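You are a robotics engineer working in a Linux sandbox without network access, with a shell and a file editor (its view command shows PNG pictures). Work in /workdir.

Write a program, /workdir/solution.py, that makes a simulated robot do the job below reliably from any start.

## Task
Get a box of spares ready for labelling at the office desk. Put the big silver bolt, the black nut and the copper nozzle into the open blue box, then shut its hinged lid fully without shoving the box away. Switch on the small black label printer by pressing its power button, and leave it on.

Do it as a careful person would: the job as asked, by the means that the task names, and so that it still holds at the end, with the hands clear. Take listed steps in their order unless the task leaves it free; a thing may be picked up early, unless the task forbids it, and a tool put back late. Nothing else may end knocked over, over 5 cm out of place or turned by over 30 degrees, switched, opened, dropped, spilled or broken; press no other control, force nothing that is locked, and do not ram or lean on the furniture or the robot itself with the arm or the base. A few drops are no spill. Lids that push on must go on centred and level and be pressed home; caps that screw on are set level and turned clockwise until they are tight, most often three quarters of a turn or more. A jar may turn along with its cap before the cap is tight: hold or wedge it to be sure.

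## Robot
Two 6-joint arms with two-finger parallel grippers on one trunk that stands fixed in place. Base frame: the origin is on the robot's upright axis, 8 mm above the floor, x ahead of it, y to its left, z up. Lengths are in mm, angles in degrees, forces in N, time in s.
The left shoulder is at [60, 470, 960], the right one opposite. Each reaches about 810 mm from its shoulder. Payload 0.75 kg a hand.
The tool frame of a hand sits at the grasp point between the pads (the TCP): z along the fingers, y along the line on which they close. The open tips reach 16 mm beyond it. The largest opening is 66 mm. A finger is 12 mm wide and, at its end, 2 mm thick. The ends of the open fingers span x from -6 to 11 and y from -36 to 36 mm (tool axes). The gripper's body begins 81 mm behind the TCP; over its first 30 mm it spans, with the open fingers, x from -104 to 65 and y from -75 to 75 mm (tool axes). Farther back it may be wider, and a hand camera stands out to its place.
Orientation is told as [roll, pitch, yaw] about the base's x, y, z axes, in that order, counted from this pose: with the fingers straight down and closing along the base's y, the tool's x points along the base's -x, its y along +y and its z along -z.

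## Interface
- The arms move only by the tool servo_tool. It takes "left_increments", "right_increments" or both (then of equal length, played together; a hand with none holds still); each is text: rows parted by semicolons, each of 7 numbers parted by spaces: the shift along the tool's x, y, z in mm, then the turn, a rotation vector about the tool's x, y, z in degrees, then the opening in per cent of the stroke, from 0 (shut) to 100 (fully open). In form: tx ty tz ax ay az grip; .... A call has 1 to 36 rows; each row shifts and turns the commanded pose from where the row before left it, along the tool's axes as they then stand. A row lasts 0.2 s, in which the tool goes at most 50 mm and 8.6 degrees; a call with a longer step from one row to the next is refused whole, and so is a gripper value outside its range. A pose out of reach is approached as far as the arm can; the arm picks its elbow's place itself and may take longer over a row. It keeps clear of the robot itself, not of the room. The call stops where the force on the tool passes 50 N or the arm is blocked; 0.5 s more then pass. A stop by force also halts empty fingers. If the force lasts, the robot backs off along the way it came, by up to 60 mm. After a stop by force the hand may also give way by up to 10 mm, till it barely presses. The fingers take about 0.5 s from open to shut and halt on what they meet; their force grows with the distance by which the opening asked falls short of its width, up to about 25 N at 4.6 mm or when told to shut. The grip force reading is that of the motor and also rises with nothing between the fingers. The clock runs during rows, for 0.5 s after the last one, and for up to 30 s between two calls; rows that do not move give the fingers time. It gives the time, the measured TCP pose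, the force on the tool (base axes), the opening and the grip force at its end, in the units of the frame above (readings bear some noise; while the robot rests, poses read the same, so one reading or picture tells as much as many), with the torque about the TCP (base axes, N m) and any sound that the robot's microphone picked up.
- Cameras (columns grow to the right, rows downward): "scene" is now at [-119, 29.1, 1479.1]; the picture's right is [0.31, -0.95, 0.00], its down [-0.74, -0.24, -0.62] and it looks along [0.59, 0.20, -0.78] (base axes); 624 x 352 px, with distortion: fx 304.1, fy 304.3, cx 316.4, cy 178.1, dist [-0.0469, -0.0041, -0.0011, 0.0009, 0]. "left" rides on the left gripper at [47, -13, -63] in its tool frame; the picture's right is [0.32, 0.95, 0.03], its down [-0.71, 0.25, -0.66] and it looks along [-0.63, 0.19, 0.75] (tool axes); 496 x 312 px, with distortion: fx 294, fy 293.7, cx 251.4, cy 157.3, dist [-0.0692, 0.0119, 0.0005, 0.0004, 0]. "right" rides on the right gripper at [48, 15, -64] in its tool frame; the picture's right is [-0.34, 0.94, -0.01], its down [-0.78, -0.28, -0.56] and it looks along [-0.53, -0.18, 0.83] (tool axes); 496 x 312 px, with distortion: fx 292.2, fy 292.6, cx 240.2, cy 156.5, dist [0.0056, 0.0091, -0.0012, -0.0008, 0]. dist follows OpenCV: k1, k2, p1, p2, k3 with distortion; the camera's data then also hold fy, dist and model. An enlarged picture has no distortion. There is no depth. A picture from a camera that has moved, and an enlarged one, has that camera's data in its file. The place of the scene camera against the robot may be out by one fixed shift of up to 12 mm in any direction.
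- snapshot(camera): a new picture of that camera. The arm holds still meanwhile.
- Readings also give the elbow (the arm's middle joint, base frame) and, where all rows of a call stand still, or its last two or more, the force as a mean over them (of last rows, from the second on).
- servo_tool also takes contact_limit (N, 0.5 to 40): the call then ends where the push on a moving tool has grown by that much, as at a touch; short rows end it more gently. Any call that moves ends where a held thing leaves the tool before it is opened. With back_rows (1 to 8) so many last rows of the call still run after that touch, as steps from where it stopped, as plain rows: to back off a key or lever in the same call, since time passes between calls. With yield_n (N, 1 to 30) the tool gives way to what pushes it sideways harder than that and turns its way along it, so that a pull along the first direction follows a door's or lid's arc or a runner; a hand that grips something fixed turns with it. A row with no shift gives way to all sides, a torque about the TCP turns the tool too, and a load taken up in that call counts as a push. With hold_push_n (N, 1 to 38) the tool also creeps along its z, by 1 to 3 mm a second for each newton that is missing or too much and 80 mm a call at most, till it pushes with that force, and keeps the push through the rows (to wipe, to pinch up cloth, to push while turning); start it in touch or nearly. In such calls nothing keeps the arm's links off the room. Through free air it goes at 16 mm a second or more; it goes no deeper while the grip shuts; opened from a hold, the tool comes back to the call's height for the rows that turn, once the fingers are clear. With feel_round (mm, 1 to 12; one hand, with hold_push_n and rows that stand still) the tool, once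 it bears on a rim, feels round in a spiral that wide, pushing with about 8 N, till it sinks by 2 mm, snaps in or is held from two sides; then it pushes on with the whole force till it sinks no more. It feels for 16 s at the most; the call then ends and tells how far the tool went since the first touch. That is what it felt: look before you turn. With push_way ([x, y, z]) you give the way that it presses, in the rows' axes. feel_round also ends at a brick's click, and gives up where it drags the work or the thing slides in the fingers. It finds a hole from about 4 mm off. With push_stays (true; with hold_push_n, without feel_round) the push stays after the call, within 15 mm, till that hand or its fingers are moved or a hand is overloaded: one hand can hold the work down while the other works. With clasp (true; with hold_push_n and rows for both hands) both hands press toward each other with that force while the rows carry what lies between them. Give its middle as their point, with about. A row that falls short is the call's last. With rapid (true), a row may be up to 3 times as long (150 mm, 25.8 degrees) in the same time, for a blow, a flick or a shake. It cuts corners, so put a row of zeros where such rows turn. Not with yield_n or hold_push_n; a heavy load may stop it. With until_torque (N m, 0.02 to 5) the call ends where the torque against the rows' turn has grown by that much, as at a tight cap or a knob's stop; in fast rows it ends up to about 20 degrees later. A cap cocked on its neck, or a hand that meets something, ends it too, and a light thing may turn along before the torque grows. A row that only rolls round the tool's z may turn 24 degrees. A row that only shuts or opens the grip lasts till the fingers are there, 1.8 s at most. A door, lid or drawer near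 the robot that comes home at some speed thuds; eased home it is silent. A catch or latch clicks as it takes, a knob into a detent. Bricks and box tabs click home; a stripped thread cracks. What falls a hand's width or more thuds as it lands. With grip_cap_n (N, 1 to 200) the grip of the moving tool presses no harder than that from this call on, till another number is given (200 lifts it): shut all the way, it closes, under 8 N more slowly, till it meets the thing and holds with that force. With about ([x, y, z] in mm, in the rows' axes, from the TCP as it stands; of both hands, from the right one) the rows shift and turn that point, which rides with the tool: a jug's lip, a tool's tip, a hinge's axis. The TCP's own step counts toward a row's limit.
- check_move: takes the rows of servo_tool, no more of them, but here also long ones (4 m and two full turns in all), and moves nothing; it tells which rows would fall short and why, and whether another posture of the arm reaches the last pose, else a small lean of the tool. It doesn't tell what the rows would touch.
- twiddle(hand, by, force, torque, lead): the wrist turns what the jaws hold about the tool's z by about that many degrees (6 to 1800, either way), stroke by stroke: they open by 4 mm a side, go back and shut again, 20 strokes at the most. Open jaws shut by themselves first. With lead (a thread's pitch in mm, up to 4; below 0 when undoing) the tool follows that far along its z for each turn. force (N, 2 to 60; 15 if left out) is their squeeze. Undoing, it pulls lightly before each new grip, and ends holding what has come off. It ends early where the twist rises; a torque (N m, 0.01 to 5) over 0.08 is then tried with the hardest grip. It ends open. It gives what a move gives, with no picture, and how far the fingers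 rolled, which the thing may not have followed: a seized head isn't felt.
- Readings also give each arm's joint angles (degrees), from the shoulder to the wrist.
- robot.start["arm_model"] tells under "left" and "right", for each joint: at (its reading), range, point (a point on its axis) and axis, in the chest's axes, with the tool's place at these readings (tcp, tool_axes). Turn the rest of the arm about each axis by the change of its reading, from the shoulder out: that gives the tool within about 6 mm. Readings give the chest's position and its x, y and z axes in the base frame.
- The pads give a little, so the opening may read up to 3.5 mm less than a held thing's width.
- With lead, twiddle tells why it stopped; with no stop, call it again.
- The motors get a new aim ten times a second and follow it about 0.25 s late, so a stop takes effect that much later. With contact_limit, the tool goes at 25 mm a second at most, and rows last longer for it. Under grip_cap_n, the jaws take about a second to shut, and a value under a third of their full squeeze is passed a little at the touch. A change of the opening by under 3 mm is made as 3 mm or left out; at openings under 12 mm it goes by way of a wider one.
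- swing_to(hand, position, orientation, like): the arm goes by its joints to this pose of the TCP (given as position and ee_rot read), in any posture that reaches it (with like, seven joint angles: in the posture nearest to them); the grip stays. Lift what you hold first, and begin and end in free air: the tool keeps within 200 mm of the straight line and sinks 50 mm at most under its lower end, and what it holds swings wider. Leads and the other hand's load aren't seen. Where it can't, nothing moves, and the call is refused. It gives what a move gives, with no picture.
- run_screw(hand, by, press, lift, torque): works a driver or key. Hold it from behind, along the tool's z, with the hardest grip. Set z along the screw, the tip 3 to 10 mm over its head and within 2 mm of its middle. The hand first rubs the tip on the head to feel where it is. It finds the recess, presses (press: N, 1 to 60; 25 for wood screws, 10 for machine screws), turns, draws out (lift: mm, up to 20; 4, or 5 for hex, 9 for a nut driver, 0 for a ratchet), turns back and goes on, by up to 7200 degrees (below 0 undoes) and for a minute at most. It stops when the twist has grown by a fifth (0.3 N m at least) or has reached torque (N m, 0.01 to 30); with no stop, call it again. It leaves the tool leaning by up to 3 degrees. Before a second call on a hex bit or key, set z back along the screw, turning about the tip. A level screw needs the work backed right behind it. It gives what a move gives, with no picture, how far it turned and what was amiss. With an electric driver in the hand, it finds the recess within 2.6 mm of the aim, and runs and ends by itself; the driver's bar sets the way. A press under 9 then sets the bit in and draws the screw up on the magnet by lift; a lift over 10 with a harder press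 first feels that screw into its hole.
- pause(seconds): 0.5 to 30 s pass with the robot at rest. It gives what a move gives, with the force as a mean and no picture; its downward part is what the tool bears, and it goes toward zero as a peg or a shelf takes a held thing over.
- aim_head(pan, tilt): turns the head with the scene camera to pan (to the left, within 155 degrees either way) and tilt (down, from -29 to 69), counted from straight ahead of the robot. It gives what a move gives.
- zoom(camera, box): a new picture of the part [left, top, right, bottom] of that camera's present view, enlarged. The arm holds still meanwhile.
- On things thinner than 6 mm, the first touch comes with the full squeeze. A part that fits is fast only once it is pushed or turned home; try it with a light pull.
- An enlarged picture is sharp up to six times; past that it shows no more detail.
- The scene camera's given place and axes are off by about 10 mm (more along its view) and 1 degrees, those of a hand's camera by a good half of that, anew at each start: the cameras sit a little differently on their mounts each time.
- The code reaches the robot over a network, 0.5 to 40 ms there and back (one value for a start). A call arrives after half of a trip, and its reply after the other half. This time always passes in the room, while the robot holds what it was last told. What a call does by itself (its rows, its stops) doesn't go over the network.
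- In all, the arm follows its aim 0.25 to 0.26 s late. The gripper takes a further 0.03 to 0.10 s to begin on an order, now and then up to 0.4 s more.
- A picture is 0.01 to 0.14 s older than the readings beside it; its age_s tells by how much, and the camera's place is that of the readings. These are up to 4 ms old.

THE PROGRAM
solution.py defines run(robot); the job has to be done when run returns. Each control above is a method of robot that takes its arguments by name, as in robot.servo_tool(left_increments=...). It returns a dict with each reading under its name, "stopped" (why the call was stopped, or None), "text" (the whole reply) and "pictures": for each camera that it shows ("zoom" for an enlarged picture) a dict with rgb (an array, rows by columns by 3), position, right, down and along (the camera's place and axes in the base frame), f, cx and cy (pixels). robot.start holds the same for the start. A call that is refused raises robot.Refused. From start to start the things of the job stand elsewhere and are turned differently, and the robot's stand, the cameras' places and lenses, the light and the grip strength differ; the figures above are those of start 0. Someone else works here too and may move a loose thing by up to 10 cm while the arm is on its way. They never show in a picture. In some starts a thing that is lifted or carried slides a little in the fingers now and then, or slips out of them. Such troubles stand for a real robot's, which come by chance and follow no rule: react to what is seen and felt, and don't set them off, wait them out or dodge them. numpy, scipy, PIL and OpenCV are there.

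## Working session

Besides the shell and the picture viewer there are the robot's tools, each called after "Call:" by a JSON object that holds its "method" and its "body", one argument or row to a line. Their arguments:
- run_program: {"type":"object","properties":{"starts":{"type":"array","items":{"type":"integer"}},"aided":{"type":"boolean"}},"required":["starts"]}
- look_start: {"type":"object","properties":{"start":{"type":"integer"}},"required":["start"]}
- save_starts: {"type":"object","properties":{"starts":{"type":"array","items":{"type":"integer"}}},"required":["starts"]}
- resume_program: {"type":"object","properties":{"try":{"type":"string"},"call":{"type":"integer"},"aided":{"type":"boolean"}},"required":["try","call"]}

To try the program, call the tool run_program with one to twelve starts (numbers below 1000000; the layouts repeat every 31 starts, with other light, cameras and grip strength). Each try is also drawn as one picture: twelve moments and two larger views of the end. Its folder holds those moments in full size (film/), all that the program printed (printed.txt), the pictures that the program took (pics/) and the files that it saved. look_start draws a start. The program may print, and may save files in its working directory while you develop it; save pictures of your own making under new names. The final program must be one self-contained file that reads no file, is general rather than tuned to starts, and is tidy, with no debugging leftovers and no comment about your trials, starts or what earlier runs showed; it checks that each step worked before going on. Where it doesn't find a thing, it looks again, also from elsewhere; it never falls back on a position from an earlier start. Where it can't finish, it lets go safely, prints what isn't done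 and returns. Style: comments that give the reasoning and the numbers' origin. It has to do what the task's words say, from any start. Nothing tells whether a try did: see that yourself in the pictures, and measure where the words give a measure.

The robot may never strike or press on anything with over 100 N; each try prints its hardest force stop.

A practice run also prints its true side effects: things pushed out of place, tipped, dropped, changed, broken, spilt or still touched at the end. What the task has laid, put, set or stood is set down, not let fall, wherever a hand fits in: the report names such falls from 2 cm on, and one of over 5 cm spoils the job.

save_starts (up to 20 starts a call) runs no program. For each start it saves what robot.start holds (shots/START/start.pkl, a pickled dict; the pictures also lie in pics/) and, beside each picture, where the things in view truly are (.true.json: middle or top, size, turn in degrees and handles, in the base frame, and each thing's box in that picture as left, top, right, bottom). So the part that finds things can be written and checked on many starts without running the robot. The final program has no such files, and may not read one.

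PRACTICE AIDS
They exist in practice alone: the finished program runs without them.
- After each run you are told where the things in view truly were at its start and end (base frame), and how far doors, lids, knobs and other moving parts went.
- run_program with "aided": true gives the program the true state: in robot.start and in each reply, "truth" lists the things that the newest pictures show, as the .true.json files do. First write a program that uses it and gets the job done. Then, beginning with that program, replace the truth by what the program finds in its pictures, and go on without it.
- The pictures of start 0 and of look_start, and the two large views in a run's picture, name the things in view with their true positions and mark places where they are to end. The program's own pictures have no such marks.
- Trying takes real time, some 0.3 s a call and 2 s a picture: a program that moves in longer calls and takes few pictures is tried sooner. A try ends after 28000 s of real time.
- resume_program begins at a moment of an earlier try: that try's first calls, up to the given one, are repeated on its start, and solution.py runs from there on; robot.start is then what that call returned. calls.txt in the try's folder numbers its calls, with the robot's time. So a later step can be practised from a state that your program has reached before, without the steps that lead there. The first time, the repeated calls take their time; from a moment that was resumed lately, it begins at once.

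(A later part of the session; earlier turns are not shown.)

```bash
cd /workdir; ls -la . src dev; wc -l src/*.py; cat src/a_head.py src/b_kin.py src/c_shapes.py
```

```text
.:
total 64
drwxr-xr-x  9 agent agent  4096 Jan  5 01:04 .
drwxr-xr-x 22 root  root   4096 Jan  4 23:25 ..
drwx------  3 agent agent  4096 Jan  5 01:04 .config
drwxr-xr-x  2 agent agent  4096 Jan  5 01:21 dev
drwxr-xr-x  2 agent agent  4096 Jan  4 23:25 pics
drwxr-xr-x 26 agent agent  4096 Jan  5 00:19 runs
drwxr-xr-x 42 agent agent  4096 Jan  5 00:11 shots
-rw-r--r--  1 agent agent 24007 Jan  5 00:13 solution.py
drwxr-xr-x  2 agent agent  4096 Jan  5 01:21 src
drwxr-xr-x  3 agent agent  4096 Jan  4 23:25 start0

dev:
total 9788
drwxr-xr-x 2 agent agent    4096 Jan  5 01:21 .
drwxr-xr-x 9 agent agent    4096 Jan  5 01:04 ..
-rw-r--r-- 1 agent agent     698 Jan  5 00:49 G.json
-rw-r--r-- 1 agent agent    7548 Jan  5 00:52 c_shapes_G.py
-rw-r--r-- 1 agent agent    1088 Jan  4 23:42 camerr.py
-rw-r--r-- 1 agent agent    4467 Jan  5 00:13 collect.py
-rw-r--r-- 1 agent agent     750 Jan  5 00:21 colors.py
-rw-r--r-- 1 agent agent     996 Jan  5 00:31 common.py
-rw-r--r-- 1 agent agent    1028 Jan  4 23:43 e1.py
-rw-r--r-- 1 agent agent    1877 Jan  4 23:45 e2.py
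-rw-r--r-- 1 agent agent    1649 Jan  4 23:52 e3.py
-rw-r--r-- 1 agent agent    3088 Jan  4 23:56 e4.py
-rw-r--r-- 1 agent agent     959 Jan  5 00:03 e5.py
-rw-r--r-- 1 agent agent    2900 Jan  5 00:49 evid.py
-rw-r--r-- 1 agent agent     337 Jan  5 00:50 evid2.py
-rw-r--r-- 1 agent agent    1950 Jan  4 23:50 fit.py
-rw-r--r-- 1 agent agent    2524 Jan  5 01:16 gfit.py
-rw-r--r-- 1 agent agent     814 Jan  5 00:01 lag.py
-rw-r--r-- 1 agent agent    3735 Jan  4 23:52 lib0.py
-rw-r--r-- 1 agent agent 1487736 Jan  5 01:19 m.png
-rw-r--r-- 1 agent agent 3748001 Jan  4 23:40 m0.png
-rw-r--r-- 1 agent agent 3587135 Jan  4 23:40 m1.png
-rw-r--r-- 1 agent agent  976077 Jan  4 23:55 m2.png
-rw-r--r-- 1 agent agent     438 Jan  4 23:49 mont.py
-rw-r--r-- 1 agent agent    4145 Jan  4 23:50 pnp.py
-rw-r--r-- 1 agent agent     256 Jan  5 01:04 prof.py
-rw-r--r-- 1 agent agent     483 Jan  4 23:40 summ.py
-rw-r--r-- 1 agent agent   32280 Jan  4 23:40 summ.txt
-rw-r--r-- 1 agent agent     761 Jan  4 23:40 summ2.py
-rw-r--r-- 1 agent agent    1685 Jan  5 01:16 t_acc.py
-rw-r--r-- 1 agent agent    1118 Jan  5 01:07 t_det.py
-rw-r--r-- 1 agent agent     557 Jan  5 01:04 t_det2.py
-rw-r--r-- 1 agent agent     726 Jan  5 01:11 t_det3.py
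-rw-r--r-- 1 agent agent     413 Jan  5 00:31 t_fing.py
-rw-r--r-- 1 agent agent    2921 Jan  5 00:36 t_fing2.py
-rw-r--r-- 1 agent agent    2563 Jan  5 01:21 t_plan.py
-rw-r--r-- 1 agent agent    1114 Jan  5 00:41 t_scene.py
-rw-r--r-- 1 agent agent     264 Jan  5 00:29 v1.py
-rw-r--r-- 1 agent agent     471 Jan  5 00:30 v2.py
-rw-r--r-- 1 agent agent     575 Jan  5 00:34 v3.py
-rw-r--r-- 1 agent agent     360 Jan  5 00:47 v4.py
-rw-r--r-- 1 agent agent     568 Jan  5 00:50 v5.py
-rw-r--r-- 1 agent agent    1224 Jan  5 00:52 v6.py
-rw-r--r-- 1 agent agent     805 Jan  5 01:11 v7.py
-rw-r--r-- 1 agent agent     465 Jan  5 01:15 v8.py
-rw-r--r-- 1 agent agent    1321 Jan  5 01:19 v9.py

src:
total 100
drwxr-xr-x 2 agent agent  4096 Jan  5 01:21 .
drwxr-xr-x 9 agent agent  4096 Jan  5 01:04 ..
-rw-r--r-- 1 agent agent   868 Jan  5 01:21 a_head.py
-rw-r--r-- 1 agent agent  5491 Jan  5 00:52 b_kin.py
-rw-r--r-- 1 agent agent  9024 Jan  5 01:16 c_shapes.py
-rw-r--r-- 1 agent agent 19298 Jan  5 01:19 d_vision.py
-rw-r--r-- 1 agent agent 11473 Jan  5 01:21 e_world.py
-rw-r--r-- 1 agent agent  5757 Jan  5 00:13 f_arm.py
-rw-r--r-- 1 agent agent  8773 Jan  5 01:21 g_room.py
-rw-r--r-- 1 agent agent 13977 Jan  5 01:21 h_plans.py
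   25 src/a_head.py
  129 src/b_kin.py
  197 src/c_shapes.py
  330 src/d_vision.py
  241 src/e_world.py
  130 src/f_arm.py
  165 src/g_room.py
  221 src/h_plans.py
 1438 total
"""Pack bolt, nut and nozzle into the blue box, shut its lid and switch the label printer on.

The arms and cameras are some degrees off, so nothing is taken from a single picture. Each thing
has a simple 3-D shape whose outline is fitted to pictures, and all outlines together give the
things' places, the desk's height and the errors of the arms and cameras. Moves are chosen from
many candidates by reach and clearance, and each step is checked by grip, sound or picture.

Lengths are in mm, angles in degrees, forces in N.
"""
import types

import cv2
import numpy as np
from scipy.linalg import block_diag
from scipy.sparse.csgraph import dijkstra
from scipy.spatial.transform import Rotation

UP = np.array([0.0, 0.0, 1.0])
HANDS = ("left", "right")


class Setback(Exception):
    """A step did not work. The hand is safe, and the step may be tried again."""


# ---------------------------------------------------------------------------- geometry

def turn(axis, degrees):
    """Rotation matrices about the x (0), y (1) or z (2) axis, one for each angle given."""
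    angle = np.radians(degrees)
    i, j = (axis + 1) % 3, (axis + 2) % 3
    matrix = np.zeros(np.shape(angle) + (3, 3))
    matrix[..., axis, axis] = 1
    matrix[..., i, i] = matrix[..., j, j] = np.cos(angle)
    matrix[..., j, i] = np.sin(angle)
    matrix[..., i, j] = -matrix[..., j, i]
    return matrix


def rotation(vector):
    """Rotation matrix of a rotation vector in degrees."""
    return cv2.Rodrigues(np.radians(np.asarray(vector, float)))[0]


def length(vectors):
    return np.linalg.norm(vectors, axis=-1)


def unit(vectors):
    return vectors / np.maximum(length(vectors), 1e-9)[..., None]


def wrap(degrees):
    return (degrees + 180) % 360 - 180


def bearing(vector):
    return np.degrees(np.arctan2(vector[..., 1], vector[..., 0]))


def grid(*ranges):
    """All combinations of the values, as one array for each range."""
    return [values.ravel().astype(float) for values in np.meshgrid(*ranges, indexing="ij")]


def tool_axes(yaw, pitch=0.0, lean=0.0):
    """Axes of a tool that points down, then is pitched about its closing line, leant and turned."""
    return turn(2, yaw) @ turn(0, lean) @ turn(1, pitch) @ np.diag([-1.0, 1.0, -1.0])


# ---------------------------------------------------------------------------- the arms

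# Link lengths and joint ranges as arm_model gives them, without its third joint, which is fixed.
# The left arm counts its three roll joints the other way round.
SENSE = {"left": -1.0, "right": 1.0}
SHOULDER = {"left": np.array([60.0, 470.0, 960.0]), "right": np.array([60.0, -470.0, 960.0])}
UPPER_ARM, FOREARM, WRIST_TO_TCP, UPPER_ARM_CRANK = 305.85, 300.0, 200.0, 11.23
# The ranges keep a margin for the joints' errors. The elbow stays bent by 32 degrees at least:
# on a straighter arm, friction alone reads as nearly the 50 N that stop a call.
JOINT_LOW = np.array([-170.0, -95.0, 32.0, -168.0, -98.0, -165.0])
JOINT_HIGH = np.array([170.0, 66.0, 168.0, 168.0, 120.0, 165.0])
FULL_OPENING = 66.0
TIP = np.array([2.5, 0.0, 16.0])  # middle of the fingers' ends, in tool axes
TIP_HALF_WIDTH = 5.5


def forward(hand, joints):
    """TCP, tool axes and elbow for joint angles (..., 6)."""
    q = np.moveaxis(np.asarray(joints, float), -1, 0)
    sense = SENSE[hand]
    waist = turn(2, sense * q[0])
    elbow = SHOULDER[hand] + (waist @ turn(1, q[1] + UPPER_ARM_CRANK))[..., 2] * UPPER_ARM
    forearm = waist @ turn(1, q[1] + q[2])
    axes = forearm @ turn(2, sense * q[3]) @ turn(1, q[4]) @ turn(2, sense * q[5])
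    return elbow + forearm[..., 2] * FOREARM + axes[..., 2] * WRIST_TO_TCP, axes, elbow


def inverse(hand, tcp, axes, near=None):
    """Joint angles (elbow up) for tool poses; NaN where a pose is out of reach.

    Of the wrist's two solutions it gives the one nearer to `near`, else the less rolled one.
    """
    sense = SENSE[hand]
    wrist = tcp - axes[..., 2] * WRIST_TO_TCP - SHOULDER[hand]
    span = length(wrist)

    def corner(side, opposite):
        cosine = (side ** 2 + span ** 2 - opposite ** 2) / (2 * side * span)
        return np.degrees(np.arccos(np.where(np.abs(cosine) <= 1, cosine, np.nan)))

    waist = bearing(wrist)
    slope = np.degrees(np.arctan2(length(wrist[..., :2]), wrist[..., 2]))
    shoulder = slope - corner(UPPER_ARM, FOREARM) - UPPER_ARM_CRANK
    forearm = slope + corner(FOREARM, UPPER_ARM)
    rest = np.swapaxes(turn(2, waist) @ turn(1, forearm), -1, -2) @ axes
    roll = sense * bearing(rest[..., 2])
    bend = np.degrees(np.arccos(np.clip(rest[..., 2, 2], -1, 1)))
    twist = sense * np.degrees(np.arctan2(rest[..., 2, 1], -rest[..., 2, 0]))
    flip = np.abs(wrap(roll - (0.0 if near is None else near[..., 3]))) > 90
    return np.stack([sense * waist, shoulder, forearm - shoulder, wrap(roll + 180 * flip),
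                     np.where(flip, -bend, bend), wrap(twist + 180 * flip)], axis=-1)


def strain(joints):
    """Cost of a posture: it rises near full stretch and a straight wrist, inf out of range."""
    allowed = np.all((joints >= JOINT_LOW) & (joints <= JOINT_HIGH), axis=-1)
    cost = (0.5 * np.maximum(58 - joints[..., 2], 0) + 0.5 * np.maximum(joints[..., 2] - 145, 0)
            + 0.8 * np.maximum(22 - np.abs(joints[..., 4]), 0)
            + 0.3 * np.maximum(np.abs(joints[..., 5]) - 150, 0))
    return np.where(allowed, cost, np.inf)


def weight_moments(joints):
    """Rough moments (N m) of the arm's own weight about its joints; only two of them matter."""
    upper = np.sin(np.radians(joints[..., 1] + UPPER_ARM_CRANK))
    fore = np.sin(np.radians(joints[..., 1] + joints[..., 2]))
    moments = np.zeros(np.shape(joints))
    moments[..., 2] = 5.0 * fore
    moments[..., 1] = 7.2 * upper + 5.0 * fore
    return moments


def motor_lag(joints, heading):
    """How far the command must lead joints that move in the sense `heading` (+1 or -1 each).

    The motors are springs that bear weight and friction. The figures come from comparing
    commands with readings: a lowering shoulder tracks, a rising one trails by up to 3 degrees.
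    """
    moments = weight_moments(joints)
    friction = np.array([0.15, 0.47, 0.42, 0.18, 0.25, 0.15]) + [0, 0.09, 0, 0, 0, 0] * np.abs(moments)
    droop = np.array([0, 0.1, 0, 0, 0, 0]) + [0, 0.15, 0.1, 0, 0, 0] * moments
    return heading * friction - droop


# ---------------------------------------------------------------------------- the things' shapes
#
# A shape is a few convex solids in the thing's own axes, with the origin on the desk. The
# measures come from fitting these solids to enlarged pictures; `size` scales them (all over,
# and in length alone), since the things vary by some percent. A solid's tint is the mix of red,
# green and blue that is higher inside its outline than outside; shiny solids have none.

DARK, LIGHT, SHINY = np.full(3, -0.58), np.full(3, 0.58), np.zeros(3)
BLUE, COPPER = np.array([-0.8, -0.1, 0.9]), np.array([0.75, -1.0, -0.2])


def ring(radius, height, corners=16):
    """A regular polygon with a side facing x."""
    angles = (np.arange(corners) + 0.5) * 2 * np.pi / corners
    return np.stack([radius * np.cos(angles), radius * np.sin(angles), np.full(corners, height)], -1)


def prism(radius, bottom, top, corners=16):
    return np.vstack([ring(radius, bottom, corners), ring(radius, top, corners)])


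def rounded_solid(half_length, half_width, radius, layers, blunting):
    """Rounded rectangles at each (inset, height); the corners' radius shrinks with the inset."""
    solid = []
    for inset, height in layers:
        points = ring(radius - blunting * inset, height, 20)
        straight = np.array([half_length, half_width]) - radius - (1 - blunting) * inset
        points[:, :2] += np.sign(points[:, :2]) * straight
        solid.append(points)
    return np.vstack(solid)


def block(low, high):
    """An upright block between two corners, as (middle, axes, half sizes)."""
    low, high = np.array(low, float), np.array(high, float)
    return (low + high) / 2, np.eye(3), (high - low) / 2


def moved_blocks(blocks, axes, origin, scale=1.0):
    return [(origin + axes @ middle * scale, axes @ own, half * scale) for middle, own, half in blocks]


def ramp(values, zero, one):
    return np.clip((values - zero) / (one - zero), 0, 1)


class Shape:
    """Each kind also gives its `span`, the `height` of its middle, `tints`, `solids`, `likeness`."""
    joined = 1       # so many of the first solids share one outline; the rest are details on it
    period = 360     # the turn after which it looks the same again
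    looseness = 0.4  # mm by which its true outline may differ from these solids'
    size_spread = (0.06, 0.001)

    def shows(self, index, points, eye):
        """Which points of a solid's outline can be seen from `eye`, in the thing's axes."""
        return np.full(len(points), True)

    def blocks(self, size, lid):
        return [block(solid.min(0), solid.max(0)) for solid in self.solids(size, lid)[:self.joined]]


class Box(Shape):
    """The hinge runs along x on the +y side; the lid's own axes start from the hinge."""
    tints, joined, span, height, looseness = (BLUE, BLUE), 2, 230.0, 60.0, 0.6
    HALF_LENGTH, HALF_WIDTH, RIM, FLOOR = 105.5, 69.5, 42.0, 3.0
    HINGE, LID_WIDTH, LID_DEPTH = np.array([0.0, 71.0, 44.3]), 141.5, 28.7

    def solids(self, size, lid):
        outline = self.HALF_LENGTH, self.HALF_WIDTH, 26
        tray = rounded_solid(*outline, [(9, 0), (6.7, 7), (0, self.RIM)], 0.4)
        cover = rounded_solid(*outline, [(0.4, 0.6), (3.5, 23.6), (11.2, self.LID_DEPTH)], 0.4)
        cover[:, 1] += self.HALF_WIDTH - self.LID_WIDTH
        return [tray * size[0], (cover @ turn(0, lid) + self.HINGE) * size[0]]

    def shows(self, index, points, eye):
        """Latch and hinge stand out from the plain outline."""
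        return (np.abs(points[:, 0]) > 38) & (length((points - self.HINGE)[:, 1:]) > 10)

    def blocks(self, size, lid):
        """The four walls, then the lid and its latch."""
        x, y, z, front = self.HALF_LENGTH, self.HALF_WIDTH, self.RIM + 1, -self.LID_WIDTH
        walls = [block((-x, -y, 0), (6 - x, y, z)), block((x - 6, -y, 0), (x, y, z)),
                 block((-x, -y - 2, 0), (x, 6 - y, z)), block((-x, y - 6, 0), (x, y + 4, z + 3))]
        cover = [block((-x, front, 0), (x, 0, self.LID_DEPTH)), block((-35, front - 6, 0), (35, front, 10))]
        return moved_blocks(walls + moved_blocks(cover, turn(0, -lid), self.HINGE), np.eye(3), 0, size[0])

    def likeness(self, view):
        return view.blueness


class Printer(Shape):
    """The body, and on its front (-y) the power button and the label that sticks out."""
    tints, span, height, looseness = (DARK, LIGHT, LIGHT), 190.0, 65.0, 0.6
    size_spread = (0.02, 0.001)
    FRONT, BUTTON = -84.8, np.array([35.2, -88.9, 83.8])

    def solids(self, size, lid):
        edge = [(18.8 * (1 - np.cos(a)), 18.8 * (1 - np.sin(a))) for a in np.radians([10, 45, 80])]
        layers = [(inset, z) for inset, drop in edge for z in (13 + drop, 129.7 - drop)]
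        button = prism(7.1, 0, 4) @ turn(0, 90.0) + self.BUTTON
        label = np.array([(x, y, z) for x in (-33, 33) for y, z in ((self.FRONT, 56.5), (-105.5, 47.2))])
        return [solid * size[0] for solid in (rounded_solid(64.1, 84.8, 18.8, layers, 1), button, label)]

    def shows(self, index, points, eye):
        return np.full(len(points), index == 0 or eye[1] < self.FRONT - 0.08 * length(eye))

    def blocks(self, size, lid):
        body, _, label = self.solids(size, lid)
        return [block(body.min(0) * [1, 1, 0], body.max(0)), block(label.min(0), label.max(0))]

    def likeness(self, view):
        dull = np.minimum(view.greyness, ramp(view.brightness, 0.95, 0.7))
        return np.maximum(ramp(view.brightness, 0.5, 0.3), dull) * (1 - view.blueness)


class Part(Shape):
    """A small part, built round its own axis z. It stands on its -z end, or lies along x."""
    slope = 0.0            # of its axis as it lies
    grip_at = 0.0          # place on its axis at which it balances
    periods = (60, 360)    # standing, lying

    def __init__(self, standing):
        self.standing, self.period = standing, self.periods[not standing]
        self.posture = np.eye(3) if standing else turn(1, -90 - self.slope)
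        self.height = self.middle(np.ones(2))[2]

    def own_solids(self, size):
        return [solid * [1, 1, size[1]] * size[0] for solid in self.pieces]

    def middle(self, size):
        return -UP * (np.vstack(self.own_solids(size)) @ self.posture[2]).min()

    def solids(self, size, lid):
        return [solid @ self.posture.T + self.middle(size) for solid in self.own_solids(size)]

    def shows(self, index, points, eye):
        """A flat detail on an end shows only from that side."""
        end = self.pieces[index][:, 2]
        facing = np.sign(end[0]) * unit(eye - self.height * UP) @ self.posture[:, 2]
        return np.full(len(points), np.ptp(end) > 0 or facing > 0.25)

    def closing_yaws(self):
        """Turns of the tool against the part at which the fingers close squarely on it."""
        return np.arange(0, 360, 10 if self.standing else 180)


class Nut(Part):
    """A six-sided body, and on each face its rim and its hole."""
    tints, span, width, periods = (SHINY,) * 5, 36.0, 28.6, (60, 180)
    pieces = [prism(16.5, -7.6, 7.6, 6)] + [ring(radius, z, 6) for radius in (16.5, 9) for z in (-7.6, 7.6)]
    balls = np.c_[ring(9, 0, 6), np.full(6, 8.0)]

    def closing_yaws(self):
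        return 90 + np.arange(0, 360, self.period)

    def likeness(self, view):
        dull = view.greyness * ramp(view.brightness, 1.45, 1.25)  # glare makes it light grey
        return np.maximum(dull, ramp(view.brightness, 0.55, 0.3)) * (1 - view.blueness)


class Bolt(Part):
    """Head, shank, and the head's upper flat."""
    tints, joined, span, width, looseness = (SHINY,) * 3, 2, 70.0, 18.0, 0.7
    slope, grip_at = 4.3, -9.5
    pieces = prism(17.6, -46, -33.2, 6), prism(9, -33.2, 46.3), prism(17.6, -46, -33.2, 6)[[0, 5, 6, 11]]
    balls = np.array([(0, 0, -36, 17.5)] + [(0, 0, z, 10) for z in range(-20, 41, 12)])

    def likeness(self, view):
        """Only its upper facets are grey; the others mirror the desk."""
        dull = np.maximum(view.greyness, 0.5 * ramp(view.brightness, 0.8, 0.5))
        return dull * (1 - view.blueness)


class Nozzle(Part):
    """A tube, and the dark bore at each end, which tells a standing one from a lying one."""
    tints, span, width, periods = (COPPER, DARK, DARK), 50.0, 22.0, (1, 360)
    size_spread, grip_at = (0.07, 0.08), -4.0
    pieces = np.vstack([prism(11, -30, 8), ring(8.3, 30)]), ring(6.3, 30), ring(9, -30)
    balls = np.array([(0, 0, z, 12) for z in range(-22, 23, 11)])

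    def likeness(self, view):
        return view.redness


class Fingers(Shape):
    """Both fingers in tool axes, as wedges; here `lid` is the opening."""
    tints, joined, span, looseness = (DARK, DARK), 2, 60.0, 0.15
    WEDGE = np.array([(x, y, 16) for x in (-2.2, 7.8) for y in (0.3, 1.7)]
                     + [(x, y, -48.4) for x in (-25, 20.7) for y in (6.5, 30.1)])

    def solids(self, size, lid):
        return [(self.WEDGE + [0, lid / 2, 0]) * [1, side, 1] for side in (-1, 1)]

    def shows(self, index, points, eye):
        return points[:, 2] > -25
```

```bash
cd /workdir; cat src/d_vision.py
```

```text
# ---------------------------------------------------------------------------- pictures

def blocked(blocks, eye, points):
    """Whether any of the blocks lies between the eye and each point."""
    ways = np.float32(points - eye)
    starts = np.float32(eye if np.ndim(eye) == 1 else np.broadcast_to(eye, ways.shape)).reshape(-1, 3)
    hit = np.zeros(ways.size // 3, bool)
    for middle, axes, half in blocks:
        start = np.float32(axes.T @ (starts - middle).T)
        pace = 1 / (np.float32(axes.T) @ ways.reshape(-1, 3).T + np.float32(1e-12))
        spread = np.abs(np.float32(half)[:, None] * pace)
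        hit |= np.maximum((-start * pace - spread).max(0), 0) < np.minimum((spread - start * pace).min(0), 1)
    return hit.reshape(ways.shape[:-1])


def paint(canvas, pixels, value):
    """Fill the convex hull of the pixels."""
    hull = cv2.convexHull(np.round(16 * np.clip(pixels, -9000, 9000)).astype(np.int32))
    cv2.fillConvexPoly(canvas, hull, value, shift=4)


def edge_grain(picture):
    """Squared gradients at twice their angle, so that edges of either sign point the same way."""
    dx, dy = (np.atleast_3d(cv2.Sobel(picture, -1, i, 1 - i, scale=1 / 8)) for i in (1, 0))
    return np.dstack([(dx * dx - dy * dy).sum(-1), 2 * (dx * dy).sum(-1)])


def arm_errors(terms, joints):
    """True less read joint angles: an offset for each joint, and sag of shoulder and elbow."""
    return terms[..., :6] + terms[..., 6:] @ np.eye(6)[1:3] * weight_moments(joints)


class View:
    """An enlarged (so undistorted) picture, with the place that its camera is said to have."""

    def __init__(self, camera, picture, readings=None, opening=None):
        self.camera, self.readings = camera, readings
        self.rgb = cv2.GaussianBlur(picture["rgb"].astype(np.float32), (0, 0), 0.7)
        self.size = np.array(self.rgb.shape[1::-1])
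        self.focal, self.centre = picture["f"], np.array([picture["cx"], picture["cy"]])
        self.eye = np.array(picture["position"], float)
        self.axes = Rotation.from_matrix(
            np.array([picture[key] for key in ("right", "down", "along")], float).T).as_matrix()
        self.unhidden = np.ones(self.rgb.shape[:2], np.uint8)
        self.screens = []   # blocks of the robot that may hide things
        self.unknowns = []  # where the world keeps this camera's errors
        if readings is not None:
            tcp, tool, _ = forward(camera, readings)
            self.eye, self.axes = (self.eye - tcp) @ tool, tool.T @ self.axes
        # Thin edges, all counted alike: a shiny part's are faint, and a shadow's strong.
        edges = cv2.Canny(np.uint8(cv2.GaussianBlur(self.rgb, (0, 0), 0.7)), 16, 36, L2gradient=True)
        self.grain = unit(edge_grain(self.rgb)) * (edges[..., None] > 0)
        self._classify()

    def _classify(self):
        """Colour classes from ratios to the desk's brown, which takes out light and colour cast."""
        red, green, blue = np.moveaxis(np.log(cv2.GaussianBlur(self.rgb, (0, 0), 1.0) + 8), -1, 0)
        warmth, rust, light = red - blue, red - green, self.rgb.mean(-1)
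        wood = (warmth > 0.17) & (rust > 0) & (rust < 0.32) & (rust < 0.6 * warmth) & (light > 70)
        if wood.mean() > 0.03:
            desk_warmth, desk_rust, desk_light = (np.median(tone[wood]) for tone in (warmth, rust, light))
        else:
            desk_warmth, desk_rust, desk_light = 0.4, 0.15, 150.0
        self.blueness = np.minimum(ramp(blue - green, 0.14, 0.28), ramp(-warmth, 0.2, 0.45))
        self.redness = ramp(rust - desk_rust, 0.1, 0.22)
        self.greyness = ramp(warmth / desk_warmth, 0.75, 0.4)
        self.brightness = light / desk_light
        desk = (1 - self.greyness) * ramp(self.brightness, 0.15, 0.3) * ramp(self.brightness, 1.5, 1.3)
        self.bareness = np.maximum(desk, self.blueness)  # what a part may lie on

    def mounted(self, errors):
        """The camera's place and axes on its mount, given its lasting and its passing errors."""
        shift, tilt = np.split(errors[..., :6] + errors[..., 6:12], 2, axis=-1)
        return (self.eye + shift @ self.axes.T,
                self.axes @ turn(0, tilt[..., 0]) @ turn(1, tilt[..., 1]) @ turn(2, tilt[..., 2]))

    def pose(self, errors):
        """The same in the base frame; for a hand's camera the arm's errors follow those twelve."""
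        eye, axes = self.mounted(errors)
        if self.readings is None:
            return eye, axes
        tcp, tool, _ = forward(self.camera, self.readings + arm_errors(errors[..., 12:], self.readings))
        return tcp + (tool @ eye[..., None])[..., 0], tool @ axes

    def project(self, points, eye, axes):
        """Pixels and depths of points (..., n, 3)."""
        local = (points - eye[..., None, :]) @ axes
        return self.centre + self.focal * local[..., :2] / np.maximum(local[..., 2:], 4), local[..., 2]

    def cast(self, pixels, eye, axes, level):
        """Where the rays of pixels meet a level, or else a point far out on them."""
        rays = np.insert((pixels - self.centre) / self.focal, 2, 1, axis=-1) @ axes.T
        return eye + rays * (level - eye[2]) / np.minimum(rays[..., 2:], -0.05)

    def in_sight(self, pixels, margin=2):
        within = np.all((pixels >= margin) & (pixels <= self.size - 1 - margin), axis=-1)
        column, row = np.moveaxis(np.where(within[..., None], pixels + 0.5, 0).astype(int), -1, 0)
        return within & (self.unhidden[row, column] > 0)


# A sighting's values: the thing's place (x, y, lift over the desk, yaw, lid), the pixels by which
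# blur swells its outline, its two sizes, the desk's height, and then the camera's errors.
X, Y, LIFT, YAW, LID, SWELL = range(6)
PLACE, SIZE, DESK, CAMERA = slice(0, 5), slice(6, 8), 8, slice(9, None)


class Sighting:
    """One thing in one picture: points of its outline, and the edges that go with them."""

    def __init__(self, view, shape, guess, covariance):
        self.view, self.shape = view, shape
        self.guess, self.values = guess, guess.copy()
        self.precision = np.linalg.inv(covariance)
        self.seen = 0.0    # share of the outline that is in sight
        self.match = 0.0   # share of that which lies on edges
        self.detail = 0.4  # the same for the details alone; middling while none are in sight
        self.colour = 0.0  # how well the silhouette covers the thing's colour

    def _placed(self, points, values):
        """The thing's points and the camera in one frame."""
        if isinstance(self.shape, Fingers):
            return points, *self.view.mounted(values[..., CAMERA])
        origin = values[..., :3] + values[..., DESK, None] * UP
        return points @ turn(2, -values[..., YAW]) + origin[..., None, :], *self.view.pose(values[..., CAMERA])

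    def outlines(self):
        return [self.view.project(*self._placed(solid, self.values))[0]
                for solid in self.shape.solids(self.values[SIZE], self.values[LID])[:self.shape.joined]]

    def misses(self, values):
        """Pixels by which the outline lies outside its edges, for values (..., n)."""
        change = values[..., [LID, SIZE.start, SIZE.start + 1]] - self.form
        points = self.points + np.tensordot(change, self.flex, 1)
        pixels = self.view.project(*self._placed(points, values))[0]
        return ((pixels - self.edges) * self.normals).sum(-1) + values[..., SWELL, None]

    def linearised(self, values):
        misses = self.misses(values + 1e-3 * np.eye(len(values) + 1, len(values), -1))
        return misses[0], (misses[1:] - misses[0]).T / 1e-3

    def _trace(self, screens):
        """Spread points over the outline as it is now thought to be; keep those in sight."""
        shape, view, size, lid = self.shape, self.view, self.values[SIZE], self.values[LID]
        solids = shape.solids(size, lid)
        corners = np.vstack(solids)
        placed, eye, axes = self._placed(corners, self.values)
        pixels = view.project(placed, eye, axes)[0]
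        own_eye = (eye - self.values[:3] - self.values[DESK] * UP) @ turn(2, self.values[YAW])
        firsts = np.cumsum([0] + [len(solid) for solid in solids])
        hulls = [first + cv2.convexHull(np.float32(pixels[first:last]), returnPoints=False)[:, 0]
                 for first, last in zip(firsts, firsts[1:])]
        sides = [pixels[np.roll(hull, -1)] - pixels[hull] for hull in hulls]
        outward = [unit(side) @ [[0, -1], [1, 0]] for side in sides]
        mixes, normals, owners = [], [], []
        for index, hull in enumerate(hulls):
            way = np.r_[0, np.cumsum(length(sides[index]))]
            stops = np.interp(np.arange(1, way[-1], np.clip(way[-1] / 80, 3, 8)), way, np.arange(len(way)))
            side, share = stops.astype(int), stops[:, None] % 1
            pick = np.eye(len(corners))
            mix = pick[hull[side]] * (1 - share) + pick[np.roll(hull, -1)[side]] * share
            keep = shape.shows(index, mix @ corners, own_eye)
            for other in range(shape.joined):
                outside = (((mix @ pixels)[:, None] - pixels[hulls[other]]) * outward[other]).sum(-1).max(-1)
                if other != index:
                    keep &= (outside if index < shape.joined else np.abs(outside)) > 2
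            mixes.append(mix[keep])
            normals.append(outward[index][side[keep]])
            owners += [index] * keep.sum()
        mix = np.vstack(mixes)
        pixels, depths = view.project(mix @ placed, eye, axes)
        keep = view.in_sight(pixels) & (depths > 20) & ~blocked(screens, eye, mix @ placed)
        self.seen, mix = keep.mean() if len(keep) else 0.0, mix[keep]
        self.form, self.points = np.r_[lid, size], mix @ corners
        self.flex = np.array([mix @ (np.vstack(shape.solids(size + step[1:], lid + step[0])) - corners)
                              for step in 1e-3 * np.eye(3)]) / 1e-3
        self.edges, self.normals, self.owners = pixels[keep], np.vstack(normals)[keep], np.array(owners, int)[keep]
        self.scale = view.focal / depths[keep]  # pixels to the mm
        self.noise = np.hypot(0.4, shape.looseness * self.scale)

    def _snap(self, reach):
        """Move each point along its normal to the best edge within about `reach` mm."""
        reach = np.clip(reach * self.scale, 2.5 * self.noise, 45)
        steps = np.arange(-np.ceil(1.5 * reach.max()) - 2, np.ceil(1.5 * reach.max()) + 3)
        spots = self.edges[:, None] + steps[:, None] * self.normals[:, None]
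        aside = 1.5 * self.normals[:, None] @ [[0, -1], [1, 0]]
        lanes = np.array([cv2.remap(self.view.rgb, np.float32(spots + k * aside), None, cv2.INTER_LINEAR,
                                    borderMode=cv2.BORDER_REPLICATE) for k in (-1, 0, 1)])
        fall = -np.gradient(lanes.mean(0), axis=1)
        tints = np.array(self.shape.tints)[self.owners, None]
        strength = np.where(tints.any(-1), (fall * tints).sum(-1), length(fall))
        # Edges that cross the outline at a slant count less; so do strong ones beyond a point.
        strength = (strength - length(lanes[2] - lanes[0]) / 3) * self.view.in_sight(spots, 1)
        before, here, after = strength[:, :-2], strength[:, 1:-1], strength[:, 2:]
        merit = (np.sqrt(np.maximum(here - 1.5, 0)) * (here >= np.maximum(before, after))
                 * np.exp(-(steps[1:-1] / reach[:, None]) ** 2))
        best = np.arange(len(merit)), merit.argmax(1)
        peak = (after[best] - before[best]) / (4 * here[best] - 2 * (before[best] + after[best]) + 1e-6)
        self.found = merit[best] > 0.1
        self.edges = self.edges + (self.found * (steps[1:-1][best[1]] + peak))[:, None] * self.normals
        return reach

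    def fit(self, screens, reach):
        """Pull the outline onto the picture's edges, from up to `reach` mm away."""
        for share in (1, 0.7, 0.45, 0.25, 0.1, 0):
            self._trace(screens)
            if len(self.points) < 12:
                self.seen = self.match = 0.0
                break
            tolerance = self._snap(share * reach)
            misses, slopes = self.linearised(self.values)
            step = np.zeros(len(self.values))
            for width in (2.5, 1.6, 1.2, 1.2):
                trust = self.found * np.maximum(1 - ((misses + slopes @ step) / (width * tolerance)) ** 2, 0) ** 2
                # Neighbouring points err alike, so a whole outline counts as 30 points at most.
                self.weights = trust / (tolerance / 2.5) ** 2 * min(30 / len(trust), 1)
                step = np.linalg.solve(self.precision + slopes.T * self.weights @ slopes,
                                       self.precision @ (self.guess - self.values) - slopes.T @ (self.weights * misses))
            self.values = self.values + step
            self.match = trust.mean()
            if np.sum(self.owners >= self.shape.joined) > 8:
                self.detail = trust[self.owners >= self.shape.joined].mean()
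        return self

    @property
    def merit(self):
        return self.match * min(0.6 + 0.5 * self.seen, 1) + 0.25 * self.detail + 0.25 * self.colour

    @property
    def surprise(self):
        """By how many standard deviations the fit left what was expected."""
        change = self.values - self.guess
        return np.sqrt(change @ self.precision @ change)

    def convinces(self, expected):
        """Clutter reaches a match of 0.65, and for the bolt, along the desk's edges, even more.

        So where the thing is not expected, its colour and the bolt's head have to bear it out.
        """
        match = self.match - 0.6 * max(0.65 - self.seen, 0)  # the less is seen, the better it must fit
        if self.seen < 0.35 or self.surprise > 5:
            return False
        if expected:
            return match > 0.66 and self.colour > -0.1
        if isinstance(self.shape, Bolt):
            return match > 0.75 and self.detail > 0.55
        return match > 0.67 and self.detail > 0.35 and self.colour > 0.25 * self.seen


class Silhouettes:
    """Compares a shape's silhouette with the colours and edges of a shrunk picture."""
    SPAN, HALF = 32, 36  # pixels to which the thing is shrunk, and half the side of a template
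    BORDER = 60          # unknown pixels all round, so that a thing may lie partly outside

    def __init__(self, view, eye, axes, shape, about, screens):
        self.view, self.eye, self.axes, self.shape = view, eye, axes, shape
        depth = max((about + shape.height * UP - eye) @ axes[:, 2], 60)
        self.shrink = min(self.SPAN * depth / (shape.span * view.focal), 1)
        like, self.ground = self._shrunk(shape.likeness(view)), self._shrunk(view.bareness)
        pixels = (np.dstack(np.indices(like.shape)[::-1]) - self.BORDER + 0.5) / self.shrink - 0.5
        self.spots = view.cast(pixels, eye, axes, about[2] + shape.height)
        known = view.in_sight(pixels) & ~blocked(screens, eye, self.spots)
        grain = cv2.GaussianBlur(self._shrunk(view.grain), (0, 0), 0.6) * 2 / self.shrink
        grain /= np.maximum(length(grain), 1)[..., None]
        self.evidence = np.float32(np.dstack([like, known, grain]) * known[..., None])

    def _shrunk(self, layer):
        small = cv2.resize(np.float32(layer), None, fx=self.shrink, fy=self.shrink, interpolation=cv2.INTER_AREA)
        return cv2.copyMakeBorder(small, *[self.BORDER] * 4, cv2.BORDER_REPLICATE)

    def _template(self, outlines, edge_weight):
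        """Colour inside the outlines counts for the thing; its lack, or colour around, against."""
        inside = np.zeros((6 * self.HALF + 3,) * 2, np.uint8)
        for outline in outlines:
            paint(inside, 3 * (outline * self.shrink + self.HALF) + 1, 255)
        inside = np.float32(cv2.blur(inside, (3, 3))[1::3, 1::3]) / 255
        around = cv2.dilate(inside, np.ones((9, 9))) - inside
        grain = edge_grain(inside)
        inside /= max(inside.sum(), 1)
        return np.dstack([1.5 * inside - around / max(around.sum(), 1), -0.5 * inside,
                          edge_weight * grain / max(length(grain).sum(), 1)])

    def _slide(self, template, cell, reach):
        """The best score of a template within `reach` of a cell, and the cell that has it."""
        half = self.HALF + reach
        row, column = np.clip(cell, half, np.array(self.ground.shape) - half - 1)
        patch = self.evidence[row - half:row + half + 1, column - half:column + half + 1]
        scores = cv2.matchTemplate(patch, template, cv2.TM_CCORR)
        return scores.max(), np.array([row, column]) - reach + np.unravel_index(scores.argmax(), scores.shape)

    def colour_score(self, outlines):
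        """1 for a silhouette that is all in sight and alone of its colour; -0.5 for bare desk."""
        cell = np.round((np.vstack(outlines).mean(0) + 0.5) * self.shrink - 0.5)
        middle = (cell + 0.5) / self.shrink - 0.5
        template = self._template([outline - middle for outline in outlines], 0)
        return self._slide(template, cell[::-1].astype(int) + self.BORDER, 0)[0]

    def _seeds(self, allowed):
        """Cells in patches of the colour, those on bare desk first; all over if the area is small."""
        allowed = allowed(self.spots) * self.evidence[..., 1]
        like = cv2.morphologyEx(self.evidence[..., 0], cv2.MORPH_TOPHAT, np.ones((2 * self.SPAN,) * 2))
        like += 0.5 * length(self.evidence[..., 2:])
        blobs = (cv2.GaussianBlur(like, (0, 0), 7) - cv2.GaussianBlur(like, (0, 0), 18)) * allowed
        cells = np.argwhere((blobs > 0.05) & (blobs == cv2.dilate(blobs, np.ones((19, 19)))))
        lattice = 26 * np.argwhere(cv2.blur(like * allowed, (26, 26))[::26, ::26] > 0.12)
        blobs *= 0.03 + cv2.GaussianBlur(self.ground, (0, 0), 18) ** 3
        return sorted(cells, key=lambda cell: -blobs[tuple(cell)])[:9] + list(lattice) * (len(lattice) < 14)

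    def search(self, solids, allowed):
        """The best few (x, y, yaw) among the spots for which `allowed` holds."""
        solids = [np.zeros((1, 3))] + [solid - self.shape.height * UP for solid in solids]

        def tried(cell, yaw, reach):
            middle, *outlines = (self.view.project(self.spots[tuple(cell)] + solid @ turn(2, -yaw),
                                                   self.eye, self.axes)[0] for solid in solids)
            score, cell = self._slide(self._template([outline - middle for outline in outlines], 2), cell, reach)
            return score, tuple(cell), yaw

        chosen = []
        for score, cell, yaw in sorted((tried(cell, yaw, 19) for cell in self._seeds(allowed)
                                        for yaw in range(0, self.shape.period, 12)), reverse=True):
            rivals = [other for _, near, other in chosen if length(np.subtract(cell, near)) < 0.4 * self.SPAN]
            if score > 0.2 and len(chosen) < 12 and all(abs(wrap(yaw - other)) > 40 for other in rivals):
                chosen.append((score, cell, yaw))
        # Again from the better spots, since the perspective changes, and in finer turns.
        for step in (8, 4):
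            chosen = [max(tried(cell, yaw + k * step, 6) for k in (-1, 0, 1)) for _, cell, yaw in chosen]
        return [(*self.spots[cell][:2], yaw) for score, cell, yaw in sorted(set(chosen), reverse=True)[:6]
                if score > 0.6 * max(chosen)[0]]
```

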